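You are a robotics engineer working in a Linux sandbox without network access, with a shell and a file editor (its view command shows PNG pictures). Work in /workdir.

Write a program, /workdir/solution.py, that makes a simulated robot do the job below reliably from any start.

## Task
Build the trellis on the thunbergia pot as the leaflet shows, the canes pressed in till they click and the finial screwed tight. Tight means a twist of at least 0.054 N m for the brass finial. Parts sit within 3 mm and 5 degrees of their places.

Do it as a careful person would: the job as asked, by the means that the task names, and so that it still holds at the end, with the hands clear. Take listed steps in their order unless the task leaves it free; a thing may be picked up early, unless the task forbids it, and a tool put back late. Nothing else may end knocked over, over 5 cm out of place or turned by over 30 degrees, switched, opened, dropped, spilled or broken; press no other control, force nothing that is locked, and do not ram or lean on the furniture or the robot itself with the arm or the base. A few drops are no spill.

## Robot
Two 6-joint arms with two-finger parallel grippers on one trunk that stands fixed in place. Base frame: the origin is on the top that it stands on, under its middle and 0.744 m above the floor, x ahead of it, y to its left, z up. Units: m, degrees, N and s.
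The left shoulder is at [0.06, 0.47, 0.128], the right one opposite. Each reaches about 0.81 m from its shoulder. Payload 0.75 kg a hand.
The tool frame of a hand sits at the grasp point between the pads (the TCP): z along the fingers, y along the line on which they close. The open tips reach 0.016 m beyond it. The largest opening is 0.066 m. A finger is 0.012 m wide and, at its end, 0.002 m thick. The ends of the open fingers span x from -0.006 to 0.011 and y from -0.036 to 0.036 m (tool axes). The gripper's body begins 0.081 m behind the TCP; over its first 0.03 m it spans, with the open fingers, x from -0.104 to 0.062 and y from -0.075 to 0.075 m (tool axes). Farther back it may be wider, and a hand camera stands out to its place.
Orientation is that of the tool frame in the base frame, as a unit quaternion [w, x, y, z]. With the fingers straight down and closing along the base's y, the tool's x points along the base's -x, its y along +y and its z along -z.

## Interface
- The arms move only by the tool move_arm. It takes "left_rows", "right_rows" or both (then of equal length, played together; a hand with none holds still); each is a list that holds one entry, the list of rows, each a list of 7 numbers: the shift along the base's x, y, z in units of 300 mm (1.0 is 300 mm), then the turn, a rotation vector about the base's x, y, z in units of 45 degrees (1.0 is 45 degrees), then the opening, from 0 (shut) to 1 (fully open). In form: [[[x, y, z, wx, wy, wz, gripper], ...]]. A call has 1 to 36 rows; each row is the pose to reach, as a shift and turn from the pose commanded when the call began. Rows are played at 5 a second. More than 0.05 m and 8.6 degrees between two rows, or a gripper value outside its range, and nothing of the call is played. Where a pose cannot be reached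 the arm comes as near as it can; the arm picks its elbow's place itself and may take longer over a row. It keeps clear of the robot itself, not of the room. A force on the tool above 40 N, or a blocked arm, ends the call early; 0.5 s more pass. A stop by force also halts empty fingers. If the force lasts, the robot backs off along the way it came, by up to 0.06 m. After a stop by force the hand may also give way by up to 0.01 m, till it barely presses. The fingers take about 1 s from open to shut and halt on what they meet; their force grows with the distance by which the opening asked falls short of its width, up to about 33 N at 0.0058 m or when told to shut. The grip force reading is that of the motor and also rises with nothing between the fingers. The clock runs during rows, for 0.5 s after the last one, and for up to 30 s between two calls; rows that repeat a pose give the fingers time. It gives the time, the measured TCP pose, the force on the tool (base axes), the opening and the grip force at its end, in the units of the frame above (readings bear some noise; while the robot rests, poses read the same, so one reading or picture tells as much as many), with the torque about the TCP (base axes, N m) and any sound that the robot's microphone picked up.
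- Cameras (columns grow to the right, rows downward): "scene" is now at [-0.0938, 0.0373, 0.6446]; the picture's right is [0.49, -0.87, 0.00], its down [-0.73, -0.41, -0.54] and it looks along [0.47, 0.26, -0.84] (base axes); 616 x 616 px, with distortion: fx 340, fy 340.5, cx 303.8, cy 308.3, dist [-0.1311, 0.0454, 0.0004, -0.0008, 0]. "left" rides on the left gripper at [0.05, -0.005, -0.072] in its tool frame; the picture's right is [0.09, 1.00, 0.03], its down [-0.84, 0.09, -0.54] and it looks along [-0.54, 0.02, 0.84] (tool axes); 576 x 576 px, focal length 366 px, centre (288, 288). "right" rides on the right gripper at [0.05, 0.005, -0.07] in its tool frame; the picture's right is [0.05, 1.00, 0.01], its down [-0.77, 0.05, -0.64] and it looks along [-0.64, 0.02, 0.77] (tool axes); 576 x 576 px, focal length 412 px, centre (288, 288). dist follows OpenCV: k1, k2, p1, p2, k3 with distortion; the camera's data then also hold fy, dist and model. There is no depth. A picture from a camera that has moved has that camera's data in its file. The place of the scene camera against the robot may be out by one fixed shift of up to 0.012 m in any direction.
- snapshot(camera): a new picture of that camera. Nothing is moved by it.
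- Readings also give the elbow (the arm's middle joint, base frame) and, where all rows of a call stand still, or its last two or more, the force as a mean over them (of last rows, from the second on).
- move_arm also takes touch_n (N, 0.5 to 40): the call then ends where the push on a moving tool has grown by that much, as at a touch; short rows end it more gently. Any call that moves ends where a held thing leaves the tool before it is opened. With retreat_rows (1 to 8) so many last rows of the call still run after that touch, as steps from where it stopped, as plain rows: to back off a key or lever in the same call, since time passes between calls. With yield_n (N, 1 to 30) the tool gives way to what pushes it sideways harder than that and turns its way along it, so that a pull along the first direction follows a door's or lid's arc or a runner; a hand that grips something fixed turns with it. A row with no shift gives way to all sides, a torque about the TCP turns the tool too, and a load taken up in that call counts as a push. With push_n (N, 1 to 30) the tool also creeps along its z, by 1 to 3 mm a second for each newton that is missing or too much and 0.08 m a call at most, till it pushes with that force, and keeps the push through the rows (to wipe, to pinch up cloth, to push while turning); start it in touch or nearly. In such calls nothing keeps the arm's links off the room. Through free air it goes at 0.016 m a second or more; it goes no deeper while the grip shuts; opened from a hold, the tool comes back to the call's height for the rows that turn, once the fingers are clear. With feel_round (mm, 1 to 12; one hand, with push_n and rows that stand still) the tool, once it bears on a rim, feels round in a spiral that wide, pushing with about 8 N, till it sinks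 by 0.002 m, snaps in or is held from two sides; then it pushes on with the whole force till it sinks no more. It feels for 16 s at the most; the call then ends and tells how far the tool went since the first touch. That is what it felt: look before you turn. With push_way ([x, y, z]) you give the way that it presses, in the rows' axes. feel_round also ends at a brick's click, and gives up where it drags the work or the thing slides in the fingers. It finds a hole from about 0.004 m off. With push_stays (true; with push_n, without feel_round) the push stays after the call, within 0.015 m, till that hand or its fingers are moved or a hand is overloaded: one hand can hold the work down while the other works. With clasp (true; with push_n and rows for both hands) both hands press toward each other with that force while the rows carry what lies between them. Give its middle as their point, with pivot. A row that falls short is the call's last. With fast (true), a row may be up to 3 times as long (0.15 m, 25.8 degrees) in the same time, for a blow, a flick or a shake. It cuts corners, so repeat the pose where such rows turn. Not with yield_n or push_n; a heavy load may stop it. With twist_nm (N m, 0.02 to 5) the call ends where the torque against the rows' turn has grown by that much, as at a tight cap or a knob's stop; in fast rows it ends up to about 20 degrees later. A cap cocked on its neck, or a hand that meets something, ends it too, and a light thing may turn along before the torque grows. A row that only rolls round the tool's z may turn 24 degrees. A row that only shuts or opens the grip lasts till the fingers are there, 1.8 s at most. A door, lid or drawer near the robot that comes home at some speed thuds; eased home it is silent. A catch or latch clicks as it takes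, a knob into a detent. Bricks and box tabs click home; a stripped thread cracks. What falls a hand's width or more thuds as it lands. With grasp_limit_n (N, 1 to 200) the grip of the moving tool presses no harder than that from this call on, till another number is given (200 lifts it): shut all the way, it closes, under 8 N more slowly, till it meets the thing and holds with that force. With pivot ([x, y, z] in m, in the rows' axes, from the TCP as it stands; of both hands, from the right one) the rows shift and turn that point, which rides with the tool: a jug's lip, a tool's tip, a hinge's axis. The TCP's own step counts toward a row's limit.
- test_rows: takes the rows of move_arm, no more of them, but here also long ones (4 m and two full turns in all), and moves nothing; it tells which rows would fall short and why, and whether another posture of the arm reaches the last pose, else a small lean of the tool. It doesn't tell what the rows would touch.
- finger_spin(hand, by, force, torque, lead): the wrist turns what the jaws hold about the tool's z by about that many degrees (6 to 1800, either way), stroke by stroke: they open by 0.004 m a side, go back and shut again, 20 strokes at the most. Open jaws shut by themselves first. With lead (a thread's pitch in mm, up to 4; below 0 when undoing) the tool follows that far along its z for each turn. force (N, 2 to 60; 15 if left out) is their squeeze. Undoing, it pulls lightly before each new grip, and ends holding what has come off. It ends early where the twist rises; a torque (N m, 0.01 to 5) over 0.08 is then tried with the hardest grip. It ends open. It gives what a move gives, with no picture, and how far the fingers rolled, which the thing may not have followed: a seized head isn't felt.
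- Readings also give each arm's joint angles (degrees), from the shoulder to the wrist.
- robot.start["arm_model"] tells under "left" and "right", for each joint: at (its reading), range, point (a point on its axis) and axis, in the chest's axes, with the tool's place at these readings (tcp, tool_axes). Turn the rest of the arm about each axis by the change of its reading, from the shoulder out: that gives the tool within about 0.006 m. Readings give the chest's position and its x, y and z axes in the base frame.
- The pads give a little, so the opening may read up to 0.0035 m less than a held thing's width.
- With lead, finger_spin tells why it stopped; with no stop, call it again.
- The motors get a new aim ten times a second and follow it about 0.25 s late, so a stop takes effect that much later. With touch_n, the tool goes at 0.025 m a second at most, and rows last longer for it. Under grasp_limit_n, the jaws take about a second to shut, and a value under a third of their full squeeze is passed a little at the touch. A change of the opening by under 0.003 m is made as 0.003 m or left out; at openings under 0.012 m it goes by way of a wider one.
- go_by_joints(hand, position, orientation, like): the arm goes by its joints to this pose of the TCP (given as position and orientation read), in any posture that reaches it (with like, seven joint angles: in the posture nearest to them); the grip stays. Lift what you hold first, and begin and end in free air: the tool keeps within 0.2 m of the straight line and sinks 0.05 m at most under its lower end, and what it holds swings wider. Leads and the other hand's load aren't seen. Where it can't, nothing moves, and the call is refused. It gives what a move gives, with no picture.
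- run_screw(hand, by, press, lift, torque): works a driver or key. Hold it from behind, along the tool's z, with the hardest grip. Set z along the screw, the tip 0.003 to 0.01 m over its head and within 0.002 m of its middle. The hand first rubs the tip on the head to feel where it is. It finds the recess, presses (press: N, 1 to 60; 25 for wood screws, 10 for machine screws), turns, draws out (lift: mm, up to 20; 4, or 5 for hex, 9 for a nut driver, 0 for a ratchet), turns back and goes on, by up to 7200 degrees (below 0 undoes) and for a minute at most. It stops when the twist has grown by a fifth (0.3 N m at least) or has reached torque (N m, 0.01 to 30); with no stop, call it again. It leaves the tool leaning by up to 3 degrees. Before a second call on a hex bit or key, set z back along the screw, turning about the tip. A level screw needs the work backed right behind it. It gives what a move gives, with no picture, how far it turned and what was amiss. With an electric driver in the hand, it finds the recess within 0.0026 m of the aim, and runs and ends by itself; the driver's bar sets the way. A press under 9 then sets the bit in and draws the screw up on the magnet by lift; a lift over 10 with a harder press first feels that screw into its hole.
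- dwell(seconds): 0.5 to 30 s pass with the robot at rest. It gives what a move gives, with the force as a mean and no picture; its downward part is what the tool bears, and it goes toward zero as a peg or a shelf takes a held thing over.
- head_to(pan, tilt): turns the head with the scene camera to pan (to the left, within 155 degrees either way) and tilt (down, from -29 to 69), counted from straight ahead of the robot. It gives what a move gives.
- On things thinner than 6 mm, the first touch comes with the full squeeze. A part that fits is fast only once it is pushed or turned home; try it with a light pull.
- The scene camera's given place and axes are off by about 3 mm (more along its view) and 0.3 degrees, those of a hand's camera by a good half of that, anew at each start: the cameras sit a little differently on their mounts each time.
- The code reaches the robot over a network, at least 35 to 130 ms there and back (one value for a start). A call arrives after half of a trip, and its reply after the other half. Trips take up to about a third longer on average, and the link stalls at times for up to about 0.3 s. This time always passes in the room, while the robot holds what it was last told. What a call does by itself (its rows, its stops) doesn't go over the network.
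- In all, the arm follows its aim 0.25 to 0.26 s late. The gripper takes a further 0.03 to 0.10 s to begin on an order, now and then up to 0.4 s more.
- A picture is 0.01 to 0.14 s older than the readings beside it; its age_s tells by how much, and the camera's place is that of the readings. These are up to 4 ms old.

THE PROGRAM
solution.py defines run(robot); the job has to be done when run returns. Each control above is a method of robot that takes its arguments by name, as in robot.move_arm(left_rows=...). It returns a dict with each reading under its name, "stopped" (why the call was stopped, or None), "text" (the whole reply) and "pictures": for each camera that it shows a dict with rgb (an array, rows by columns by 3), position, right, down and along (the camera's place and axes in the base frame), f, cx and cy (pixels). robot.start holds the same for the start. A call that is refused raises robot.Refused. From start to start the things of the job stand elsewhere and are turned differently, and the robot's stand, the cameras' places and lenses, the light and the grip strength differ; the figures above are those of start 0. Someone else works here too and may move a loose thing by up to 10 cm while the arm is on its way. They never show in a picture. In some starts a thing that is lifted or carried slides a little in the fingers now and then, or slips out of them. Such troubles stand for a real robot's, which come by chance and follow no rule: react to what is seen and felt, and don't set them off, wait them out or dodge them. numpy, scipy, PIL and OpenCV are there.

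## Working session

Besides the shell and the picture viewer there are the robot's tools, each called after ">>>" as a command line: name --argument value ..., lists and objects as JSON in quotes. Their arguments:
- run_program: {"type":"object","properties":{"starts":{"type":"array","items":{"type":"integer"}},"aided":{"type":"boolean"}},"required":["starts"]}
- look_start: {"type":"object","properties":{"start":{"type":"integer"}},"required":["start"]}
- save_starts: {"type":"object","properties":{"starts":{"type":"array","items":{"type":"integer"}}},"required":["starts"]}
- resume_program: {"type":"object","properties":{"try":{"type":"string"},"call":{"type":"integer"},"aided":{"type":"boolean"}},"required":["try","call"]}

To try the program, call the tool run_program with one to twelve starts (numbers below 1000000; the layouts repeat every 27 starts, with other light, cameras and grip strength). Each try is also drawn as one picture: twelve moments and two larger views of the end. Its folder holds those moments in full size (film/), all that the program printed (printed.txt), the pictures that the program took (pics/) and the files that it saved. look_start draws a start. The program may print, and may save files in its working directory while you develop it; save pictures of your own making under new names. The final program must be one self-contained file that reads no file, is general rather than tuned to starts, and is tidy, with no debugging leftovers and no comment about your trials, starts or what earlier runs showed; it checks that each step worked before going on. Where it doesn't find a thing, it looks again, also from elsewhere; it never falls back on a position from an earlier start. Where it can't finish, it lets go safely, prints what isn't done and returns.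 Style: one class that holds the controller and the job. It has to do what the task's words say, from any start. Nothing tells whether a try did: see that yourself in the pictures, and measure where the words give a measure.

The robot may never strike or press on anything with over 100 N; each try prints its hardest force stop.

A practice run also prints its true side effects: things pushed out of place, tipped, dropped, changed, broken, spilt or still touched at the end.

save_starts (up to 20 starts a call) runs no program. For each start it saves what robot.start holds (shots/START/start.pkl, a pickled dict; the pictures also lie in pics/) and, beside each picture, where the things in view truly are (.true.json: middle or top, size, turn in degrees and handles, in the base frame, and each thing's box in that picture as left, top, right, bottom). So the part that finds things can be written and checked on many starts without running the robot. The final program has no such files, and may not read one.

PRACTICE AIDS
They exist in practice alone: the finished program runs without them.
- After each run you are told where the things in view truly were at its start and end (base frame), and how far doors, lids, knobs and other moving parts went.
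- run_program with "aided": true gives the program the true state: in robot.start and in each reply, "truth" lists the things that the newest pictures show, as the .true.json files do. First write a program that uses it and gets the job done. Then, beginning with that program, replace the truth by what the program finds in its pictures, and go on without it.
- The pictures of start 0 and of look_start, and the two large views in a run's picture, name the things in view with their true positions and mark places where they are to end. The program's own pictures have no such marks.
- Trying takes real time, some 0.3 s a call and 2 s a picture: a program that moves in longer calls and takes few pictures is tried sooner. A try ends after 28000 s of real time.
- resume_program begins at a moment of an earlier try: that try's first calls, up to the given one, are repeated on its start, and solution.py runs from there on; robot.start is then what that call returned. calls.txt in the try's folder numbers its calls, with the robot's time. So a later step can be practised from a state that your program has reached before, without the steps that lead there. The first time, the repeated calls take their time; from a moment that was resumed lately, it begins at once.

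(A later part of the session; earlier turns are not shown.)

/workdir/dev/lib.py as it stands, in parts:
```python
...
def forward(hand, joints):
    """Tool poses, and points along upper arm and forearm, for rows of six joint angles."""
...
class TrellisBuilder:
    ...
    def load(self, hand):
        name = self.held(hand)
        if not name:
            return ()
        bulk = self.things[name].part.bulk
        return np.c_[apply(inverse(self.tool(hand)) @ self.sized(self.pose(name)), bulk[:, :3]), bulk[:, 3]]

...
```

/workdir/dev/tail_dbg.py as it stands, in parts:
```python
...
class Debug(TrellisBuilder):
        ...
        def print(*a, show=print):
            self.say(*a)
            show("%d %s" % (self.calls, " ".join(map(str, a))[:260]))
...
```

```bash
cd /workdir/dev && cat src/8_* && cat tail_dbg.py
```

```text
    # Handling

    def reach_for(self, name, grips, onward):
        """Puts the open fingers around a thing in the way that costs least, with the onward costs by hand and grip."""
        part = self.things[name].part
        costs = self.taking_costs(name, grips) + onward[:, :, None]
        require(np.isfinite(costs).any(), f"no hand gets at the {name}")
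        side, way, spin = np.unravel_index(costs.argmin(), costs.shape)
        hand, hold = HANDS[side], turn("z", part.spins[spin]) @ shift(self.scale * grips[way].hold)

        def goal(behind):
            return self.pose(name) @ hold @ grips[way].tool @ shift(0, 0, -behind)

        self.calibrate(hand)
        self.opening[hand] = self.scale * part.width + TAKE_SPARE
        self.travel(hand, goal(0.05))
        self.loosen(name, spread([2, 2, 0], [0, 0, 2]))
        self.observe(hand, name)
        self.settle(hand, goal(0.04), within=0.002)
        self.line(hand, goal(0))
        self.measure(hand, self.look(hand), name)
        self.settle(hand, goal(0), within=0.001)
        return hand, hold

    def take(self, name, onward):
        part = self.things[name].part
        hand, hold = self.reach_for(name, part.grips, onward)
        self.set_opening(hand, 0.0)
        require(0.8 < self.read[hand + "_opening"] / (self.scale * part.width) < 1.2, f"the fingers missed the {name}")
        held = inverse(self.tool(hand)) @ self.pose(name) @ hold
        # The pads have centred the part and laid its axis flat between them.
        held[:3, :3] = Rotation.align_vectors(held[:3, 2] * [1, 0, 1], held[:3, 2])[0].as_matrix() @ held[:3, :3]
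        held[1, 3] = 0
        self.put(name, hand, self.tool(hand) @ held @ inverse(hold), spread([1, 0.2, 1], [0.6, 2, 1]))
        self.rise(hand, 0.045)
        self.observe(hand)

    def carrying_costs(self, hand, poses):
        """Poses of the held thing, spun about its axis; the tool's poses for them; their costs."""
        name = self.held(hand)
        spun = (np.reshape(poses, (-1, 1, 4, 4)) @ [turn("z", spin) for spin in self.things[name].part.spins])
        tools = spun @ inverse(self.pose(name)) @ self.tool(hand)
        level, costs = abs(tools[..., 2, 1]) < 0.15, np.full(spun.shape[:2], np.inf)
        costs[level] = self.rate(hand, tools[level], self.posts(), self.read[hand + "_opening"] + RELEASE_SPARE)
        return spun, tools, costs

    def fetch(self, name, seat):
        """Gets a thing into a hand that can bring it to its seat, if need be by way of a free place on the table."""
        for _ in range(3):
            if self.base(name) == "table":
                if lean(self.pose(name)) > 30:
                    self.inspect(name)
                onward = self.placing_costs(name, self.pose_of(seat))[:, 0]
                if np.isinf(self.taking_costs(name, self.things[name].part.grips).min(axis=2) + onward).all():
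                    _, costs, later = self.stopovers(name, self.pose_of(seat))
                    onward = (costs + later[:, None]).min(axis=1)
                self.take(name, onward)
            hand = self.base(name)
            require(hand, f"the {name} isn't found")
            if np.isfinite(self.carrying_costs(hand, self.pose_of(seat))[2]).any():
                return hand
            self.lay_down(hand, seat)
        raise RuntimeError(f"no hand gets the {name} to its seat")

    def lay_down(self, hand, seat):
        """Puts the held thing on the table, where it can best be taken to its seat from."""
        name = self.held(hand)
        poses, _, later = self.stopovers(name, self.pose_of(seat))
        spun, tools, costs = self.carrying_costs(hand, poses)
        pose = spun.reshape(-1, 4, 4)[self.best(hand, tools.reshape(-1, 4, 4), (costs + later.clip(max=30)[:, None]).ravel())]
        self.travel(hand, self.holding(hand, pose, 0.04))
        self.observe(hand)
        self.settle(hand, self.holding(hand, pose, 0.006), within=0.002)
        self.line(hand, self.holding(hand, pose, -0.002), step=0.004)
        self.push(hand, 4, 1.4)
        self.release(hand, "table", pose, ON_TABLE)

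    def holding(self, hand, pose, height):
        """The tool's pose that has the held thing at a height over a pose."""
        return shift(height * UP) @ pose @ inverse(self.pose(self.held(hand))) @ self.tool(hand)

    def release(self, hand, support, pose, deviations):
        name = self.held(hand)
        self.put(name, support, pose, deviations)
        self.set_opening(hand, self.scale * self.things[name].part.width + RELEASE_SPARE)
        self.back_off(hand)
        self.renew(hand + " wander", WANDER)

    def pose_of(self, seat):
        return self.pose(seat.support) @ shift(self.scale * seat.place)

    def offset(self, name, seat):
        """How far a thing is beside and above its seat, and by how much it leans."""
        local = inverse(self.pose_of(seat)) @ self.pose(name)
        return np.hypot(*local[:2, 3]), local[2, 3], lean(local)

    def sits(self, name, seat, above, beside=0.003):
        return (self.base(name) and self.base(seat.support)
                and all(np.abs(self.offset(name, seat)) < (beside, above, 1500 * beside)))

    def place(self, name, seat):
        """Lowers a thing into or onto its seat, and lets go of it once it has gone far enough."""
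        hand = self.fetch(name, seat)
        _, tools, costs = self.carrying_costs(hand, self.pose_of(seat))
        spin = turn("z", seat.part.spins[self.best(hand, tools[0], costs[0])])
        clear = self.scale * seat.depth + 0.0035

        def goal(height):
            return self.holding(hand, self.pose_of(seat) @ spin, height)

        self.travel(hand, goal(clear + 0.025))
        self.loosen("pot", spread([0.7, 0.7, 0], [0, 0, 0.5]))
        for height, within in ((clear + 0.012, 0.0015), (clear, 0.0006)):
            self.observe(hand, *seat.guides)
            self.settle(hand, goal(height), (inverse(self.tool(hand)) @ self.pose(name))[:3, 3], within)
        self.line(hand, goal(seat.short), step=0.004)
        self.push(hand, seat.force)
        self.loosen(hand + " wander", FLEX)
        self.loosen(name, SLIDE / 3)
        view = self.look(hand)
        for other in (*seat.guides, name):
            self.measure(hand, view, other)
        beside, above, _ = self.offset(name, seat)
        require(self.clicks > len(self.clicked) or beside < 0.007 and above < (seat.short + seat.depth) / 2 + 0.001,
                f"the {name} didn't go in")
        self.release(hand, seat.support, shift(max(0, above) * UP) @ self.pose_of(seat) @ spin, PERCHED)
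        self.observe(hand, *seat.guides, name)

    def press(self, name, force):
        """Presses on the top of a cane with the shut fingertips."""
        tilts = np.repeat([0, 10, 20, 30, 40], 24)
        tips = np.array([turn("z", 15 * index) @ from_above(tilt) @ shift(-PAD_MIDDLE - 0.0035 * (tilt > 0), 0, -FINGER_REACH)
                         for index, tilt in enumerate(tilts)])

        def over(height):
            return shift(apply(self.pose(name), self.scale * CANE_LENGTH * UP) + height * UP)

        costs = {hand: self.rate(hand, over(0.006) @ tips, self.posts(), 0.0, 0.015) + tilts / 15 for hand in HANDS}
        hand = min(HANDS, key=lambda hand: costs[hand].min() + 5 * self.switch_cost(hand))
        tip = tips[self.best(hand, over(0.006) @ tips, costs[hand] / 2)]
        self.calibrate(hand)
        self.opening[hand] = 0.03
        self.travel(hand, over(0.02) @ tip)
        self.observe(hand, name)
        self.set_opening(hand, 0.0)
        self.settle(hand, over(0.003) @ tip)
        self.line(hand, over(-0.002) @ tip)
        self.push(hand, force, 3.0)
        self.rise(hand, 0.02)

    # The job

    def next_cane(self):
        """The cane for the next seat, chosen so that the later seats can be served too."""
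        loose = [name for name in filter(self.base, CANES) if name not in self.clicked]
        require(loose, "no loose cane is found")
        begun = [name for name in loose if self.things[name].support not in LOOSE]
        if begun:
            return begun[0]
        seats = [self.pose("pot") @ shift(self.scale * (seat.place + (seat.support == "hoop") * HOOP_SEAT.place))
                 for seat in CANE_SEATS[len(self.clicked):]]
        placing = self.placing_costs(loose[0], seats[:len(loose)])
        costs = [(self.taking_costs(name, CANE.grips).min(axis=2)[:, None] + placing).min(axis=(0, 2)) for name in loose]
        # A cane that is hemmed in now may be free later, so the next seat's cost counts most.
        return loose[linear_sum_assignment(np.transpose(costs).clip(max=20) * np.c_[[2] + [1] * (len(costs[0]) - 1)])[1][0]]

    def set_cane(self, seat):
        name = self.next_cane()
        if self.base(name) in HANDS or not self.sits(name, seat, 0.008):
            self.place(name, seat)
        for force in (28, 30):
            if self.clicks == len(self.clicked):
                self.press(name, force)
        require(self.clicks > len(self.clicked), f"the {name} didn't click")
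        self.clicked.append(name)
        self.clicks = len(self.clicked)
        self.put(name, seat.support, self.pose_of(seat), np.zeros(6))

    def set_ring(self, name, seat):
        if self.base(name) in HANDS or not self.sits(name, seat, 0.003):
            self.place(name, seat)
        require(self.sits(name, seat, 0.003), f"the {name} doesn't sit right")

    def set_finial(self, seat):
        if self.base("finial") in HANDS or not self.sits("finial", seat, THREAD + 0.002):
            self.screwed = 0.0
            self.place("finial", seat)
        self.screw(seat)

    def screw(self, seat):
        hand, _ = self.reach_for("finial", SCREWING_GRIPS, np.array([[way.cost for way in SCREWING_GRIPS]] * 2))
        tool, stops = inverse(self.pose("finial")) @ self.tool(hand), 0
        for _ in range(14):
            reply = self.call("finger_spin", hand=hand, by=360, force=20, lead=1000 * PITCH, torque=TIGHT + 0.021)
            self.way[hand] = np.zeros(6)
            rolled = reply["fingers rolled"]
            self.screwed += rolled
            stops = stops + 1 if reply["stopped"] and (stops == 0 or rolled < 20) else int(bool(reply["stopped"]))
            self.loosen("finial", spread([0.3, 0.3, 1], [0.2, 0.2, 0]))
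            self.loosen("pot", spread([0.7, 0.7, 0], [0, 0, 0.5]))
            self.observe(hand, "finial", "crown")
            if stops == 3:
                break
            self.settle(hand, self.pose("finial") @ tool, within=0.0015)
        self.back_off(hand)
        require(stops == 3, "the finial doesn't get tight")
        hand, view = self.look_at(self.middle("finial"), 0.17, 60)
        self.loosen("finial", spread([0.3, 0.3, 1], [0.2, 0.2, 0]))
        require(self.measure(hand, view, "crown") and self.measure(hand, view, "finial")
                and self.sits("finial", seat, 0.0015), "the finial isn't down on the crown")

    def recover(self):
        """Frees the working hand, and surveys the table."""
        hand = self.working
        if hand:
            self.failed_aims.append(self.aim)
            with suppress(RuntimeError):
                if self.held(hand):
                    self.rise(hand, 0.03)
                else:
                    self.set_opening(hand, max(self.opening[hand], min(FULL_OPENING, self.read[hand + "_opening"] + RELEASE_SPARE)))
                    self.back_off(hand)
            self.renew(hand + " wander", WANDER)
        self.survey()

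    def attempt(self, step, seat):
        """Tries a step, again after each setback; True once it has worked."""
        self.next_seat = seat
        for attempt in range(ATTEMPTS):
            try:
                if attempt or not self.calibrated:
                    self.recover()
                require(self.base(seat.support), f"the {seat.support} isn't found")
                step(seat)
                return True
            except (RuntimeError, self.robot.Refused) as setback:
                print(f"Setback with {seat.title}: {setback}")
        return False

    def build(self):
        steps = ([(self.set_cane, seat) for seat in CANE_SEATS[:4]] + [(partial(self.set_ring, "hoop"), HOOP_SEAT)]
                 + [(self.set_cane, seat) for seat in CANE_SEATS[4:]] + [(partial(self.set_ring, "crown"), CROWN_SEAT)]
                 + [(self.set_finial, FINIAL_SEAT)])
        self.search("scene", make_view(self.robot.start["pictures"]["scene"]))
        while steps and self.attempt(*steps[0]):
            steps.pop(0)
        for hand in HANDS:
            with suppress(RuntimeError, self.robot.Refused):
                if self.held(hand):
                    self.lay_down(hand, self.next_seat)
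            with suppress(RuntimeError, self.robot.Refused):
                self.park(hand)
        print("Not done: " + "; ".join(seat.title for _, seat in steps) if steps else "The trellis is built.")


def run(robot):
    TrellisBuilder(robot).build()


# ================= development hooks (never in the final file)
import pickle as _pk, time as _tm, traceback as _tb
np.set_printoptions(linewidth=200, suppress=True, precision=2)
MM = np.array([1e3] * 3 + [57.3] * 3)
NAMES = {"pot": "thunbergia pot", "hoop": "trellis hoop", "crown": "trellis crown", "finial": "brass finial", "cane": "trellis cane"}


class Debug(TrellisBuilder):
    def __init__(self, robot):
        self.log, self.n, self.lines, self.truth = [], 0, [], robot.start.get("truth")
        self.calls, self.moves, self.next_seat = 0, [], None
        global print
        def print(*a, show=print):
            self.say(*a)
            show("%d %s" % (self.calls, " ".join(map(str, a))[:260]))
        if "RESUME" in globals():
            import base64, zlib
            blob, self.read = _pk.loads(zlib.decompress(base64.b64decode(RESUME)))
            self.restore(blob)
            self.robot, self.n = robot, 0
        else:
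            super().__init__(robot)

    def say(self, *a):
        self.lines.append("%4d %6.1f " % (self.calls, self.read["time"]) + " ".join(str(x) for x in a))

    def call(self, control, **arguments):
        try:
            return super().call(control, **arguments)
        finally:
            r = self.read
            self.calls += 1
            extra = [l for l in r["text"].split("\n") if not l.startswith(("left_", "right_", "time", "chest", "head", "stopped")) and "joints allow" not in l]
            opts = {k: v for k, v in arguments.items() if not k.endswith(("rows", "way"))}
            if r["stopped"] or extra or opts:
                h = "left" if "left_rows" in arguments or arguments.get("hand") == "left" else "right"
                self.say("  call", control, opts, "STOPPED " + r["stopped"] if r["stopped"] else "", "|", " / ".join(extra)[:300], "F", r[h + "_ft_force"], "op", r[h + "_opening"])

    def look(self, camera):
        r = self.robot.snapshot(camera=camera)
        self.calls += 1
        self.truth = r.get("truth", self.truth)
        v = make_view(r["pictures"][camera])
        self.n += 1
        v.number, v.canvas = self.n, r["pictures"][camera]["rgb"].copy()
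        cv2.imwrite("v%03d.jpg" % v.number, v.canvas[..., ::-1], [1, 85])
        self.log.append((self.n, camera, {k: x for k, x in r["pictures"][camera].items() if k != "rgb"},
                         {k: x for k, x in self.read.items() if k not in ("pictures", "text")}, r.get("truth"), self.dump(), r.get("taken")))
        return v

    def dump(self):
        return _pk.dumps({k: v for k, v in self.__dict__.items() if k not in ("robot", "log", "lines", "read", "things", "last", "truth", "moves", "tried", "next_seat")} |
                         {"seat": self.next_seat.title, "things": {n: dict(vars(t), part=[k for k, m in globals().items() if m is t.part][0]) for n, t in self.things.items()}})

    def restore(self, blob):
        d = _pk.loads(blob)
        things = d.pop("things")
        self.next_seat = ([x for x in CANE_SEATS + [HOOP_SEAT, CROWN_SEAT, FINIAL_SEAT] if x.title == d.get("seat")] + CANE_SEATS)[0]
        self.__dict__.update(d)
        self.things = {n: SimpleNamespace(**dict(t, part=globals()[t["part"]])) for n, t in things.items()}

    def match(self, camera, view, name):
        self.last = super().match(camera, view, name)
        if getattr(self, "tried", None) is not None:
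            self.tried.append(self.last)
        return self.last

    def draw(self, view, f):
        if f.count and hasattr(view, "canvas"):
            for px, gd in zip(f.pixels, f.good):
                cv2.circle(view.canvas, tuple(np.int32(px * 16)), 12, (0, 255, 255) if gd else (255, 0, 0), -1, shift=4)
            cv2.imwrite("v%03d.jpg" % view.number, view.canvas[..., ::-1], [1, 85])

    def measure(self, camera, view, name, *a, **k):
        before = self.seen_from(camera, view, name)
        ok = super().measure(camera, view, name, *a, **k)
        f = self.last
        d = to_vector(inverse(before) @ self.seen_from(camera, view, name)) * MM
        self.say("  v%03d" % getattr(view, "number", 0), camera, name, "ok" if ok else "FAIL", "share %.2f n %d surprise %.1f" % (f.share, f.count, getattr(f, "surprise", -1)), "moved", d.round(1), self.versus(name))
        self.draw(view, f)
        return ok

    def versus(self, name):
        ts = [t for t in self.truth or [] if t["name"] == NAMES.get(name.split()[0])]
        if not ts:
            return ""
        h = {"pot": 0.093, "hoop": HOOP_HEIGHT / 2, "crown": STUD_TOP / 2, "finial": FINIAL_LENGTH / 2, "cane": CANE_LENGTH / 2}[name.split()[0]]
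        c = apply(self.pose(name), h * self.scale * UP)
        t = min(ts, key=lambda t: np.linalg.norm(t["centre"] - c))
        return "| est-truth %s lean %.1f/%s" % (((c - t["centre"]) * 1e3).round(1), lean(self.pose(name)), t["tilt"])

    def settle(self, hand, goal, point=(0, 0, 0), *a, **k):
        self.misses = (goal, point, [])
        try:
            super().settle(hand, goal, point, *a, **k)
        finally:
            trail, self.misses = self.misses[2], None
            self.say("  settle", *trail)

    def follow(self, hand, waypoints, *a, **k):
        rec = [hand, self.joints(hand), self.way[hand], self.slack[hand], np.array(waypoints)]
        super().follow(hand, waypoints, *a, **k)
        self.moves.append(rec + [self.joints(hand), self.way[hand], bool(getattr(self, "misses", None))])

    def line(self, hand, goal, *a, **k):
        ok = super().line(hand, goal, *a, **k)
        if getattr(self, "misses", None):
            self.misses[2].append(((apply(self.tool(hand), self.misses[1]) - apply(goal, self.misses[1])) * 1e3).round(1))
        return ok

    def find(self, camera, view, name, support, poses, deviations):
        self.tried = []
        ok = super().find(camera, view, name, support, poses, deviations)
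        f, self.tried = max(self.tried, key=lambda f: f.merit), None
        if support != "block" or not ok:
            self.say("  v%03d" % getattr(view, "number", 0), camera, "find", name, support, "ok" if ok else "no", "merit %.2f n %d" % (f.merit, f.count), (poses[0][:3, 3] * 1e3).round(), self.versus(name) if ok else "")
        self.draw(view, f)
        return ok

    def recover(self):
        self.say("RECOVER")
        super().recover()

    def attempt(self, step, seat):
        self.say("STEP", seat.title)
        return super().attempt(step, seat)

    def travel(self, hand, goal):
        self.say("  travel", hand, (goal[:3, 3] * 1e3).round(), "tilt %.0f" % (180 - lean(goal)), "q", np.degrees(self.joints_for(hand, goal)[0]).round())
        super().travel(hand, goal)

    def set_opening(self, hand, opening, *a, **k):
        super().set_opening(hand, opening, *a, **k)
        self.say("  opening %.1f -> %.1f" % (opening * 1e3, self.read[hand + "_opening"] * 1e3), self.read[hand + "_gripper_force"])

    def offset(self, name, seat):
        o = super().offset(name, seat)
        if o[0] < 0.03:
            self.say("  offset", name, "%.1f %.1f %.1f" % (o[0] * 1e3, o[1] * 1e3, o[2]))
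        return o

    def finish(self):
        self.say("scale %.4f table %.1f" % (self.scale, self.table * 1e3))
        for h in HANDS:
            self.say(h, "joints", np.degrees(self.value(h + " joints")), "camera", self.value(h + " camera") * MM, "slack", np.degrees(self.slack[h]))
        open("trace.txt", "w").write("\n".join(self.lines) + "\n")
        _pk.dump(self.moves, open("moves.pkl", "wb"))
        _pk.dump(self.log, open("log.pkl", "wb"))


def run(robot):
    b = Debug(robot)
    try:
        experiment(b) if "experiment" in globals() else b.build()
    except Exception:
        b.say(_tb.format_exc())
        print(_tb.format_exc()[-250:])
    b.finish()
```

```bash
cd /workdir/dev && cat tr.py ed.py resume.py replay.py mv.py && ls /workdir /workdir/runs | head -60
```

```text
"""tr.py RUN_START a-b [a-b..] : trace lines by call number, compact;  tr.py RUN_START : setbacks"""
import sys,re,glob
run,st=sys.argv[1].split('_'); L=open(f'/workdir/runs/{int(run):03d}_start{st}/trace.txt').read().split('\n')
def short(l):
    l=re.sub(r'^\s*(\d+)\s+[\d.]+\s+',r'\1 ',l); l=re.sub(r'\s+',' ',l).replace('[ ','[').replace(' ]',']').replace('share ','').replace('surprise','s').replace('est-truth','e').replace('moved ','').replace('-0. ','0 ').replace('. ',' ').replace('.]',']')
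    return l.replace(' ok','').replace('left','L').replace('right','R').replace('call move_arm ','')[:330]
for r in sys.argv[2:]:
    a,b=map(int,r.split('-'))
    for l in L:
        m=re.match(r'\s*(\d+)\s',l)
        if m and a<=int(m[1])<=b and ' offset ' not in l and not ('scene' in l and ' ok ' in l and 'find' not in l): print(short(l))
    print('--')
def sub(f,a,b,n=1):
    f='/workdir/dev/src/'+f if '/' not in f else f
    s=open(f).read(); assert s.count(a)==n,(f,a,s.count(a)); open(f,'w').write(s.replace(a,b))
def between(f,a,b,new):
    """replace from a up to (not including) b"""
    f='/workdir/dev/src/'+f if '/' not in f else f
    s=open(f).read(); assert s.count(a)==1,(f,a,s.count(a)); i=s.index(a); j=s.index(b,i+1) if b else len(s); open(f,'w').write(s[:i]+new+s[j:])
"""resume.py RUN K -> writes res_tail.py (state at picture K) and prints the call number"""
import sys,pickle,glob,base64,zlib
_r=sys.argv[1].split('_'); run=glob.glob('/workdir/runs/%03d_*%s'%(int(_r[0]),'start'+_r[1] if _r[1:] else ''))[0]; e=pickle.load(open(run+'/log.pkl','rb'))[int(sys.argv[2])-1]
open('res_tail.py','w').write('\n\nRESUME = "%s"\n'%base64.b64encode(zlib.compress(pickle.dumps((e[5],e[3])))).decode())
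print(run.split('/')[-1],'call',pickle.loads(e[5])['calls'])
"""offline helpers: rebuild the Debug controller at a logged snapshot"""
import pickle,glob,cv2,numpy as np,types,sys
src=open('/workdir/dev/lib.py').read()+open('/workdir/dev/tail_dbg.py').read()
exec(compile(src,'sol','exec'),globals())
def rundir(n): r=str(n).split('_'); return glob.glob('/workdir/runs/%03d_*%s'%(int(r[0]),'start'+r[1] if r[1:] else ''))[0]
_L={}
def logof(n):
    if n not in _L: _L[n]=pickle.load(open(rundir(n)+'/log.pkl','rb'))
    return _L[n]
def at(n,k):
    """controller state just before picture k was used, its view, camera name"""
    e=logof(n)[k-1]; s=Debug.__new__(Debug); s.restore(e[5]); s.read=e[3]; s.lines=[]; s.log=[]; s.truth=e[4]
    f=sorted(x for x in glob.glob(rundir(n)+'/pics/*.png')+glob.glob(rundir(n)+'/pics/*.jpg') if not x.split('/')[-1].startswith('000_'))[k-1]
    pic=dict(e[2],rgb=cv2.imread(f)[...,::-1].copy()); v=make_view(pic); v.raw=pic['rgb']; v.pic=pic
    return s,v,e[1]
def overlay(v,f,zoom=1,box=None):
    im=v.raw; x0,y0,x1,y1=box or (0,0,im.shape[1],im.shape[0])
    im=cv2.resize(im[y0:y1,x0:x1],None,fx=zoom,fy=zoom,interpolation=cv2.INTER_CUBIC)
    for ff in f if isinstance(f,list) else [f]:
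      if ff.count:
        for px,gd in zip(ff.pixels,ff.good): cv2.circle(im,tuple(np.int32(((px-[x0,y0]+.5)*zoom-.5)*16)),20,(0,255,255) if gd else (255,0,0),-1,shift=4)
    return im
def mont(ims,cols,out='/workdir/dev/m0.png',S=None):
    ims=[cv2.resize(i,(S,S),interpolation=cv2.INTER_AREA) if S else i for i in ims]
    while len(ims)%cols: ims.append(np.zeros_like(ims[0]))
    cv2.imwrite(out,np.vstack([np.hstack(ims[i:i+cols]) for i in range(0,len(ims),cols)])[...,::-1])
"""mv.py RUN_START [names]: when things truly moved"""
import sys,pickle,numpy as np
run,st=sys.argv[1].split('_'); L=pickle.load(open(f'/workdir/runs/{int(run):03d}_start{st}/log.pkl','rb')); last={}
for e in L:
    for t in e[4] or []:
        if any(k in t['name'] for k in sys.argv[2:] or ('pot','block','leaflet')):
            v=np.r_[np.array(t['centre'])*1e3,t.get('yaw',t.get('turn',0)),t['tilt']].round().astype(int); c=pickle.loads(e[5])['calls']
            if t['name'] in last and abs(v-last[t['name']][0]).max()>1: print(t['name'],'calls %d-%d v%d'%(last[t['name']][1],c,e[0]),v-last[t['name']][0]); last[t['name']]=[v,c]
            last.setdefault(t['name'],[v,c])[1]=c
/workdir:
dev
pics
runs
shots
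solution.py
start0

/workdir/runs:
002_start1
004_start12
005_start23
006_start5
007_start0
008_start0
009_start0
010_start0
011_start0
012_start0
013_start0
014_start0
015_start0
016_start0
017_start0
018_start0
019_start0
020_start0
021_start0
023_start20
024_start0
025_start12
025_start20
025_start24
025_start5
```

```bash
cd /workdir/dev && cat mock.py && cat vm.py vc.py
```

```text
"""kinematic mock: plans the whole job on a layout with perfect knowledge"""
import sys,pickle,json,time
from lib import *
np.set_printoptions(suppress=True,precision=2,linewidth=200)
class Robot:
    class Refused(Exception): pass
class M(TrellisBuilder):
    def call(s,control,**a):
        s.read=dict(s.read,text='',stopped=None); s.ncalls+=1
        if control=='finger_spin': s.read.update({'stopped':'the twist at the wrist rose to the torque asked for','fingers rolled':0}); s.screwed=2100; s.put('finial','crown',s.pose_of(FINIAL_SEAT),np.zeros(6))
        return s.read
    def set_tool(s,hand,q):
        t=forward(hand,q)[0][0]; s.read=dict(s.read); s.read[hand+'_position']=t[:3,3]; s.read[hand+'_orientation']=np.roll(Rotation.from_matrix(t[:3,:3]).as_quat(),1)
    def follow(s,hand,w,*a,**k):
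        if len(w): s.set_tool(hand,w[-1])
        if s.opening[hand]>0: s.read[hand+'_opening']=s.opening[hand]
    def route(s,hand,goal):
        w=super().route(hand,goal); path=np.vstack([between(hand,a,b,.015) for a,b in zip([s.joints(hand),*w],w)])
        r=s.room(hand,path,s.posts(),max(s.opening[hand],s.read[hand+'_opening']),s.load(hand))
        if r.min()<0.003 and r.argmin()>0: s.out.append('[ROUTE %.0f at %d/%d]'%(r.min()*1e3,r.argmin(),len(r)))
        return w
    def set_opening(s,hand,o,*a,**k): s.opening[hand]=o; s.read[hand+'_opening']=max(o,s.grasp); s.grasp=0
    def reach_for(s,name,grips,onward):
        h,hold=super().reach_for(name,grips,onward); s.grasp=s.scale*s.things[name].part.width
        s.out.append('%s:%s%.0f(%.1f)'%(name[:2],h[0].upper(),180-lean(s.tool(h)),s.rate(h,s.tool(h)[None],s.posts(name),s.opening[h])[0])); return h,hold
    def push(s,hand,force,*a,**k):
        n=s.held(hand)
        s.out.append(('>%.0f(%.1f)'%(180-lean(s.tool(hand)),s.rate(hand,s.tool(hand)[None],s.posts(),s.read[hand+'_opening']+.008)[0])) if n else 'p%s%.0f'%(hand[0].upper(),180-lean(s.tool(hand))))
        s.clicks+=not n
    def look(s,c): return None
    def measure(s,c,v,n): return True if v is None else super().measure(c,v,n)
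    def observe(s,*a): pass
    def search(s,c,v):
        if v is None: return
        super().search(c,v)
        if not s.base('leaflet'): s.put('leaflet','table',shift(.54,.37,s.table),np.zeros(6))
        if s.rng:
            for n in ('pot','block','crown','hoop','finial'):
                for _ in range(20 if s.rng.random()<.4 else 0):
                    a=s.rng.random()*6.28; d=shift(np.array([np.cos(a),np.sin(a),0])*s.rng.uniform(.03,.1)); p=d@s.pose(n)
                    b=s.things[n].part.bulk; sup=s.things[n].support; s.things[n].support=None; po=s.posts()[1:]; s.things[n].support=sup
                    if (gaps(apply(s.sized(p),b[:,:3])*[1,1,0],po)-b[:,3]).min()>.01 and p[0,3]>-.1:
                        s.put(n,'table',p,ON_TABLE); s.extent=np.maximum(s.extent,FENCE_SIDES@s.middle(n)); s.out.append('moved-'+n); break
    def find(s,c,v,*a): return True if v is None else super().find(c,v,*a)
def make(k,seed=0):
    r=Robot(); r.start=pickle.load(open(f'/workdir/shots/{k}/start.pkl','rb')); b=M(r); b.out=[]; b.ncalls=0; b.grasp=0; b.rng=np.random.default_rng(seed*100+k) if seed else None
    return b
if __name__=='__main__':
  for k in eval(sys.argv[1]):
    b=make(k,int(sys.argv[2]) if sys.argv[2:] else 0); t0=time.process_time()
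    import io,contextlib; o=io.StringIO()
    with contextlib.redirect_stdout(o): b.build()
    b.out+=sorted({l[-50:] for l in o.getvalue().split('\n') if l.startswith('Setb')})
    import re; print(k,re.sub(r'ca:(.)(\d)\d?\(0\..\)>\d+\(0\..\) p.\d+ ',r'\1',' '.join(b.out).replace(' >','>')),'%.0fs'%(time.process_time()-t0),flush=True)
import sys,cv2,numpy as np,glob
# vm.py RUN cols size n1 n2 ...
_r=sys.argv[1].split('_'); run=glob.glob('/workdir/runs/%03d_*%s'%(int(_r[0]),'start'+_r[1] if _r[1:] else ''))[0]; cols=int(sys.argv[2]); S=int(sys.argv[3])
ims=[]
for n in sys.argv[4:]:
    crop=n.endswith('c'); n=n.rstrip('c')
    im=cv2.imread(f'{run}/v{int(n):03d}.jpg')
    if crop: im=im[0:300,138:438]
    im=cv2.resize(im,(S,S),interpolation=cv2.INTER_AREA if S<im.shape[0] else cv2.INTER_CUBIC); cv2.putText(im,n,(5,S-8),0,0.6,(0,255,255),2); ims.append(im)
while len(ims)%cols: ims.append(np.zeros_like(ims[0]))
cv2.imwrite('/workdir/dev/m0.png',np.vstack([np.hstack(ims[i:i+cols]) for i in range(0,len(ims),cols)]))
"""vc.py RUN cols size k:name ... -> re-fit and show zoomed crops"""
from replay import *
ims=[]
for a in sys.argv[4:]:
    k,name=a.split(':'); name=name.replace('_',' ')
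    b,v,c=at(sys.argv[1],int(k)); b.loosen(name,spread([2,2,0],[0,0,2]) if b.base(name)=='table' else SLIDE*0)
    f=b.match(c,v,name); px=project(v,apply(f.pose,b.things[name].part.bulk[:,:3])) if not f.count else f.pixels
    m=(px.min(0)+px.max(0))/2; h=int(max(np.ptp(px,axis=0).max()/2+25,40)); H=v.raw.shape[0]; h=min(h,H//2)
    x,y=np.clip(m.astype(int),h,H-h); S=int(sys.argv[3])
    im=cv2.resize(overlay(v,f,S/(2*h),(x-h,y-h,x+h,y+h)),(S,S)); cv2.putText(im,'%s %.2f'%(a,f.share),(5,S-8),0,.5,(255,255,0),2); ims.append(im)
mont(ims,int(sys.argv[2]))
```

```bash
cd /workdir/dev && python3 tr.py 24_0 10-62; ls ../runs/024_start0 | grep -v '^v'; python3 -c "
import pickle
L=pickle.load(open('../runs/024_start0/log.pkl','rb'));print(L[5][3]);print(L[5][4][0])"
```

```text
10 v004 L pot 0.94 n 221 s 0.9 [-1.2 -0.6 -0.1 -0.4 0.2 0] | e [4.8 -1.4 -1] lean 0.1/0
10 travel L [152 14 122] tilt 0 q [79 22 79 -2 79 63]
12 v005 L cane 1 0.97 n 78 s 2.0 [-0.4 1.1 2.3 -0.1 0.7 -0.1] | e [3.6 -2.1 -0.6] lean 0.2/0
13 settle [0.4 0 -2]
15 v006 L cane 1 0.97 n 116 s 1.0 [-0.2 -0.2 0.4 0 0.2 0.1] | e [3.7 -2.1 -0.6] lean 0.3/0
17 settle [-0.1 1.6 -1.6] [-0.2 -0.8 0.3]
18 opening 0.0 -> 10.3 32.4
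20 v007 L cane 1 0.97 n 72 s 1.3 [0.4 0.9 -1 0.6 0.2 -0] | e [4.5 -2 -1.8] lean 0.6/1
20 travel L [310 259 181] tilt 1 q [40 -6 105 -1 81 19]
23 v008 L cane 1 0.96 n 75 s 0.4 [0.1 0.1 -1.7 0.2 0.7 -0.1] | e [5 -1.9 -2.5] lean 1.4/1
23 v008 L pot 0.97 n 138 s 1.2 [-0.3 0.5 -0.8 0.1 0.1 0] | e [3.9 -1.4 -0.5] lean 0.1/0
25 settle [-2.3 0 -1.9] [-0.2 -1.3 1.8]
26 v009 L cane 1 0.94 n 76 s 0.3 [0.1 -0.1 -0.3 0 0.1 -0] | e [5 -1.1 -2.7] lean 0.4/1
26 v009 L pot 0.95 n 106 s 0.3 [-0.1 0 0 0 0 -0.1] | e [3.9 -1.4 -0.5] lean 0.1/0
27 settle [-0.3 -0.3 -1]
29 {'push_n': 10} | heard: snap F [-0.3, -0.3, 7.2] op 0.0103
30 v010 L cane 1 1.00 n 30 s 1.3 [8.9 -1.9 0.4 -1.1 -5.7 -0.2] | e [10 -2.9 -2.3] lean 6.2/0
30 v010 L pot 1.00 n 12 s 0.1 [-0.2 -0.4 -0.3 -0.1 0 0.1] | e [3.9 -1.4 -0.5] lean 0.1/0
31 opening 19.6 -> 19.4 0.1
33 v011 L pot 0.87 n 105 s 0.8 [0.1 -0.1 -0.6 0.1 0 0.1] | e [3.8 -1.5 -0.7] lean 0.1/0
33 v011 L cane 1 0.62 n 48 s 11.7 [-2 0.4 -2.2 0.6 1 -0] | e [10.7 -3 -4.5] lean 5.1/0
33 STEP the second cane in the pot
33 travel L [198 47 123] tilt 1 q [73 19 85 -2 78 12]
35 v012 L cane 5 0.99 n 81 s 3.8 [-0.6 0 -0.2 -0.6 1 -0.1] | e [3.7 -1.6 -0.7] lean 0.2/0
36 settle [0.3 0 -0.2]
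38 v013 L cane 5 0.98 n 102 s 2.2 [-0.3 0.2 0.1 0.2 0.2 1] | e [3.5 -1.7 -0.6] lean 0.5/0
41 settle [0.7 -0.8 -0.6] [0.1 1.4 -0.6] [-0.2 -0.8 -0.5]
42 opening 0.0 -> 10.3 32.4
44 v014 L cane 5 0.94 n 66 s 0.8 [0.7 0.2 -0.4 0.3 -0.4 -0] | e [4.2 -1.4 -1.2] lean 0.5/1
44 travel L [271 349 181] tilt 0 q [31 -22 121 -2 81 99]
48 v015 L cane 5 0.87 n 68 s 0.8 [0.2 -0.4 -1.8 0.8 0.6 -0.1] | e [4.2 -0.3 -1.3] lean 1.3/2
48 v015 L pot 0.98 n 123 s 0.5 [0.1 -0.1 0.5 0 0 -0.1] | e [3.6 -1.3 -0.4] lean 0.1/0
51 settle [-0.9 -0.5 2.9] [-2.5 0.1 -1.7] [0.8 0.6 0.3]
52 v016 L cane 5 0.93 n 74 s 0.9 [0 -0.3 0 -0.1 0 -0.2] | e [4.6 -0.2 -1.7] lean 0.2/1
52 v016 L pot 0.97 n 107 s 0.3 [0.2 0.1 0.2 0 0 0] | e [3.6 -1.3 -0.5] lean 0.1/0
57 settle [0.5 -0.2 1] [0 -1 0.9] [-1.7 -0.9 -1] [1.2 1.1 0.9] [0.2 -0.3 -0.8]
59 {'push_n': 10} | heard: snap F [-0.8, 2.0, 9.5] op 0.0103
60 v017 L cane 5 1.00 n 26 s 1.1 [4.1 -6.7 1.1 -4.9 -3.2 -0] | e [5.3 3.6 -1.3] lean 6.0/1
60 v017 L pot 1.00 n 10 s 0.0 [0 -0.3 -0.1 0 0 -0] | e [3.6 -1.3 -0.5] lean 0.1/0
61 opening 19.6 -> 19.4 0.1
--
calls.txt
film
film.png
log.pkl
moves.pkl
pics
printed.txt
solution.py
trace.txt
{'stopped': None, 'time': 37.1, 'left_position': [0.1533, 0.0211, 0.0759], 'left_orientation': [0.008, 0.145, 0.989, 0.009], 'left_ft_force': [-0.7, -1.2, 0.2], 'left_mean force': [0.13, -1.56, 1.64], 'left_torque': [0.09, 0.07, -0.01], 'left_opening': 0.03, 'left_gripper_force': 0.0, 'left_joint angles': [78.8, 24.5, 0.0, 85.1, -1.2, 71.2, 62.4], 'left_elbow': [0.0949, 0.295, 0.3758], 'right_position': [0.1771, -0.4036, 0.3273], 'right_orientation': [0.028, -0.258, 0.966, 0.012], 'right_ft_force': [1.9, 1.1, 0.7], 'right_mean force': [2.23, 0.35, 1.53], 'right_torque': [0.06, -0.11, 0.02], 'right_opening': 0.0661, 'right_gripper_force': 0.1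, 'right_joint angles': [28.6, -40.0, 0.0, 104.2, 0.6, 112.4, -1.0], 'right_elbow': [-0.069, -0.541, 0.3961], "left joints allow a turn about the tool's z of": [230.0, -110.0], 'chest position': [-0.0, 0.0001, 0.1279], 'chest axes': [[1.0, 0.0, 0.0], [0.0, 1.0, 0.0], [0.0, 0.0, 1.0]], 'head pan, tilt': [29.4, 57.4], 'truth': [{'name': 'thunbergia pot', 'centre': [0.242, 0.285, 0.088], 'size': [0.175, 0.175, 0.183], 'yaw': -156.0, 'tilt': 0, 'foot_top_z': [-0.004, 0.18]}, {'name': 'trellis hoop', 'centre': [0.448, 0.457, 0.012], 'size': [0.143, 0.143, 0.031], 'yaw': -132.0, 'tilt': 0, 'foot_top_z': [-0.004, 0.027]}, {'name': 'trellis crown', 'centre': [0.608, 0.329, 0.028], 'size': [0.143, 0.143, 0.064], 'yaw': 143.0, 'tilt': 0, 'foot_top_z': [-0.004, 0.06]}, {'name': 'trellis cane', 'centre': [0.125, 0.148, 0.045], 'size': [0.012, 0.012, 0.086], 'yaw': 84.0, 'tilt': 0, 'foot_top_z': [0.002, 0.088]}, {'name': 'trellis cane', 'centre': [0.16, 0.1, 0.045], 'size': [0.012, 0.012, 0.086], 'yaw': -147.0, 'tilt': 0, 'foot_top_z': [0.002, 0.088]}, {'name': 'trellis cane', 'centre': [0.194, 0.052, 0.045], 'size': [0.012, 0.012, 0.086], 'yaw': 93.0, 'tilt': 0, 'foot_top_z': [0.002, 0.088]}, {'name': 'trellis cane', 'centre': [0.229, 0.005, 0.045], 'size': [0.012, 0.012, 0.086], 'yaw': 106.0, 'tilt': 0, 'foot_top_z': [0.002, 0.088]}, {'name': 'trellis cane', 'centre': [0.078, 0.113, 0.045], 'size': [0.012, 0.012, 0.086], 'yaw': -50.0, 'tilt': 0, 'foot_top_z': [0.002, 0.088]}, {'name': 'trellis cane', 'centre': [0.112, 0.065, 0.045], 'size': [0.012, 0.012, 0.086], 'yaw': -164.0, 'tilt': 0, 'foot_top_z': [0.002, 0.088]}, {'name': 'trellis cane', 'centre': [0.147, 0.018, 0.045], 'size': [0.012, 0.012, 0.086], 'yaw': 132.0, 'tilt': 0, 'foot_top_z': [0.002, 0.088]}, {'name': 'trellis cane',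 'centre': [0.181, -0.03, 0.045], 'size': [0.012, 0.012, 0.086], 'yaw': 164.0, 'tilt': 0, 'foot_top_z': [0.002, 0.088]}, {'name': 'brass finial', 'centre': [0.075, 0.318, 0.008], 'size': [0.024, 0.024, 0.039], 'yaw': 59.0, 'tilt': 90, 'foot_top_z': [-0.004, 0.02]}, {'name': 'cane block', 'centre': [0.153, 0.059, 0.007], 'size': [0.098, 0.216, 0.021], 'yaw': -144.0, 'tilt': 0, 'foot_top_z': [-0.004, 0.017]}]}
{'name': 'thunbergia pot', 'centre': [0.242, 0.285, 0.088], 'size': [0.175, 0.175, 0.183], 'yaw': -156.0, 'tilt': 0, 'foot_top_z': [-0.004, 0.18]}
```

View /workdir/start0/pics/000_scene.png

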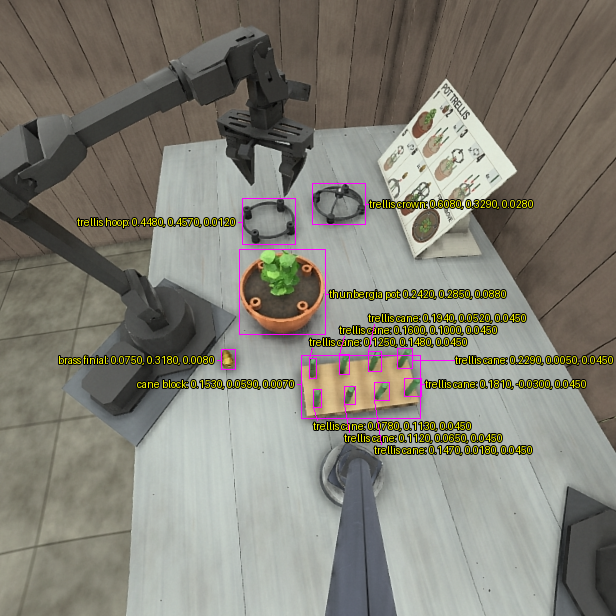

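```bash
cd /workdir/dev && cat > t40.py <<'E'
import pickle,glob,sys
from lib import *
np.set_printoptions(suppress=True,precision=1,linewidth=200)
for d in sys.argv[1:]:
    M=pickle.load(open(glob.glob('/workdir/runs/%s*'%d)[0]+'/moves.pkl','rb')); out=[]
    for h,q0,way,sl,w,q1,way1,st in M:
        if not way.any() and len(w):
            a,b,c=(forward(h,x)[0][0][:3,3]*1e3 for x in (q0,w[-1],q1))
            if np.linalg.norm(b-a)<60: out.append('%.0f/%.0f(%.0f)'%((c-a)[2],(b-a)[2],np.hypot(*(c-b)[:2])))
    print(d,*out)
E
python3 t40.py 024 025_start12 025_start20 025_start24 025_start5; head -30 ../runs/024_start0/calls.txt | tail -5; grep -h push_n ../runs/025*/trace.txt | awk '{$1="";$2="";print}' | cut -c1-110 | head -50
```

```text
024 40/45(2) 38/45(3) 25/30(1) 41/45(4) 11/20(3) 40/45(3) 8/20(6) 35/45(2) 36/45(1) 0/20(0) 40/45(1) 4/20(1) 42/45(1) 9/20(3) 37/45(1) 36/44(1) 31/43(4) 27/32(2) -1/0(3) -0/0(2) -7/-3(1) -0/-1(2) -7/-3(3) -7/-5(0) 2/2(1) 42/45(0)
025_start12 21/30(1) 42/45(0) -0/20(2) 32/45(1) 0/20(1) 35/45(2) 6/20(3) 33/45(0) 33/45(1) 37/42(2) 0/20(0) 32/42(1) 38/45(2) 0/20(0) 36/42(2) 0/20(0) 29/38(2) 33/37(2) 6/8(1) 43/44(1) -16/-8(2) 11/13(1) 3/-9(4) 51/45(2)
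025_start20 38/45(1) 0/20(0) 37/45(1) 3/20(4) 35/45(1) 5/20(4) 34/45(1) 0/20(2) 38/45(1) 38/45(1) 0/20(1) 31/42(1) 0/20(0) 32/42(2) 0/20(1) 38/45(2) 0/20(1) 36/42(2) 38/42(3) 39/42(2) 34/40(3) 30/30(1) 40/36(2) -11/-5(1) -2/1(4) 4/6(2) -1/1(1) 3/4(4) 9/13(1) 37/44(4) 11/11(2) 0/-2(1) 39/43(2)
025_start24 28/44(1) 0/20(7) 38/45(1) 3/20(4) 38/45(1) 36/45(1) 0/20(0) 39/45(1) 33/42(2) 0/20(1) 38/40(1) 33/38(3) 0/20(2) 37/45(2) 0/20(1) 17/25(2)
025_start5 20/30(1) 30/42(2) 0/20(0) 35/43(1) 5/20(5) 36/43(1) 33/45(1) 34/45(1) 30/39(0) 1/20(1) 33/42(1) 0/20(1) 31/36(4) 35/38(2) 0/20(2) 21/31(1) 0/20(1) 33/44(2) 26/30(2) 34/35(3)
26 54.7 s snapshot
27 56.5 s move_arm
28 58.5 s move_arm
29 61.2 s move_arm
30 61.3 s snapshot
  call move_arm {'push_n': 10} | F [2.2, 3.4, 12.2] op 0.0104
  call move_arm {'push_n': 10} | F [1.0, 5.1, 10.7] op 0.0104
  call move_arm {'push_n': 28} | heard: snap F [0.9, 0.5, 29.9] op 0.0
  call move_arm {'push_n': 10} | F [-1.2, 0.1, 9.5] op 0.0104
  call move_arm {'push_n': 28} | heard: snap F [1.2, 1.3, 31.2] op 0.0
  call move_arm {'push_n': 10} | F [-0.6, -2.3, 9.5] op 0.0104
  call move_arm {'push_n': 28} | heard: snap F [-2.5, -3.2, 29.0] op 0.0
  call move_arm {'push_n': 10} | heard: snap F [-0.8, -0.1, 8.1] op 0.0101
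  call move_arm {'push_n': 12} | F [1.6, -5.0, 12.7] op 0.0209
  call move_arm {'push_n': 10} | F [1.6, 3.5, 10.8] op 0.0101
  call move_arm {'push_n': 28} | heard: snap F [1.1, 5.0, 31.1] op 0.0
  call move_arm {'push_n': 10} | heard: snap F [-0.2, -0.7, 13.2] op 0.0101
  call move_arm {'push_n': 10} | F [1.4, 2.7, 10.4] op 0.0101
  call move_arm {'push_n': 28} | heard: snap F [3.3, 3.4, 31.8] op 0.0
  call move_arm {'push_n': 10} | F [2.4, 4.7, 10.6] op 0.0104
  call move_arm {'push_n': 28} | heard: snap F [2.5, 4.3, 31.5] op 0.0
  call move_arm {'push_n': 12} | F [0.0, -6.8, 14.0] op 0.0226
  call move_arm {'push_n': 4} | F [2.2, 4.4, 7.6] op 0.022
  call move_arm {'push_n': 10} | F [1.9, -2.0, 10.3] op 0.0105
  call move_arm {'push_n': 28} | heard: snap F [1.1, -0.8, 31.2] op 0.0
  call move_arm {'push_n': 10} | F [0.6, -0.5, 9.5] op 0.0104
  call move_arm {'push_n': 28} | heard: snap F [-1.3, 2.3, 29.0] op 0.0
  call move_arm {'push_n': 10} | F [-0.5, 1.1, 7.1] op 0.0104
  call move_arm {'push_n': 28} | heard: snap F [-1.6, 2.0, 30.2] op 0.0
  call move_arm {'push_n': 10} | F [3.5, -4.1, 11.3] op 0.0104
  call move_arm {'push_n': 28} | heard: snap F [0.5, 1.0, 30.3] op 0.0
  call move_arm {'push_n': 12} | F [0.0, 1.9, 10.3] op 0.0211
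  call move_arm {'push_n': 10} | F [2.2, -2.2, 11.7] op 0.0104
  call move_arm {'push_n': 28} | heard: snap F [2.3, -4.0, 31.1] op 0.0
  call move_arm {'push_n': 10} | F [2.1, -2.5, 11.7] op 0.0104
  call move_arm {'push_n': 28} | heard: snap F [3.3, -3.5, 31.6] op 0.0
  call move_arm {'push_n': 10} | F [1.8, -3.4, 10.8] op 0.0104
  call move_arm {'push_n': 28} | heard: snap F [3.0, -5.1, 31.0] op 0.0
  call move_arm {'push_n': 10} | F [1.9, -2.4, 11.6] op 0.0104
  call move_arm {'push_n': 28} | heard: snap F [3.6, -2.9, 31.4] op 0.0
  call move_arm {'push_n': 12} | F [3.4, -4.6, 12.5] op 0.0224
  call move_arm {'push_n': 4} | F [0.9, 0.7, 5.5] op 0.0223
  call move_arm {'push_n': 4} | F [4.8, -2.9, 7.1] op 0.0223
  call move_arm {'push_n': 4} | F [3.6, -3.2, 4.5] op 0.0223
  call move_arm {'push_n': 10} | F [0.1, 0.4, 10.7] op 0.0096
  call move_arm {'push_n': 28} | heard: snap F [1.5, -2.1, 28.9] op 0.0
  call move_arm {'push_n': 10} | F [-0.8, 0.4, 10.2] op 0.0099
  call move_arm {'push_n': 28} | heard: snap F [-2.6, 2.0, 30.4] op 0.0
  call move_arm {'push_n': 10} | heard: snap F [-0.4, 1.4, 9.5] op 0.0096
  call move_arm {'push_n': 10} | F [0.5, -2.9, 9.4] op 0.0099
  call move_arm {'push_n': 28} | heard: snap F [0.0, 1.0, 30.6] op 0.0
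  call move_arm {'push_n': 12} | F [-0.2, 1.3, 10.7] op 0.0198
  call move_arm {'push_n': 10} | F [2.3, -1.6, 10.7] op 0.0099
  call move_arm {'push_n': 28} | heard: snap F [3.6, -3.8, 31.3] op 0.0
  call move_arm {'push_n': 10} | F [2.1, -3.7, 10.5] op 0.0099
```

```bash
cd /workdir/dev && for r in 024_start0 025_start12 025_start20 025_start5; do echo $r; grep -E 'v[0-9]+ (left|right) (find )?finial' ../runs/$r/trace.txt | awk '{printf "%s ", $3}'; echo; done; cat t37.py
```

```text
024_start0
v084 v085 v086 v087 v088 v089 v090 v095 v095 v096 v097 v098 v099 v100 v101 v102 v103 v104 v105 v106 v107 v108 v109 v110 v111 v112 v113 v114 
025_start12
v095 v096 v097 v098 v099 v099 v101 v101 v103 v104 v104 v106 v107 v108 v109 v110 v111 v112 v113 v115 v116 v117 v118 v119 v120 
025_start20
v085 v086 v088 v089 v091 v092 v093 v094 v095 v096 v097 v098 v099 v099 v101 v101 v103 v104 v105 v107 v108 v109 v110 v111 v112 v113 v114 v115 v116 v117 v118 v119 v121 v122 v123 v124 v125 v126 
025_start5
v096 v097 v098 v099 v100 v101 v102 v104 v105 v106 v107 v108 v108 v110 
"""finial fits on logged pictures: share and error to truth (relative to the pot's/crown's offset)"""
from replay import *
import re
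def cases(runs):
    for r in runs:
        ks=sorted({int(m[1]) for m in re.finditer(r'v(\d+) (left|right) finial',open(rundir(r)+'/trace.txt').read())})
        for k in ks:
            if r=='25_5' and k>102 or r=='25_12' and k>112: continue
            yield r,k
def true_axis(t): return t['tilt']
if __name__=='__main__':
  for r,k in cases(sys.argv[1:]):
    b,v,c=at(r,k)
    if not b.base('finial'): continue
    b.loosen('finial',SLIDE if b.base('finial') in HANDS else spread([2,2,2],[2,2,2]))
    if b.base('crown') and np.linalg.norm(b.middle('crown')-b.middle('finial'))<.1: b.measure(c,v,'crown'); ref='crown'
    else: ref='pot'
    f=b.match(c,v,'finial')
    if f.count: b.learn(c,v,'finial',f)
    print(r,k,b.things['finial'].support[:2],'%.2f'%f.share,re.sub(r'\s+',' ',b.versus('finial')[12:]),re.sub(r'\s+',' ',b.versus(ref)[12:].split('lean')[0]))
```

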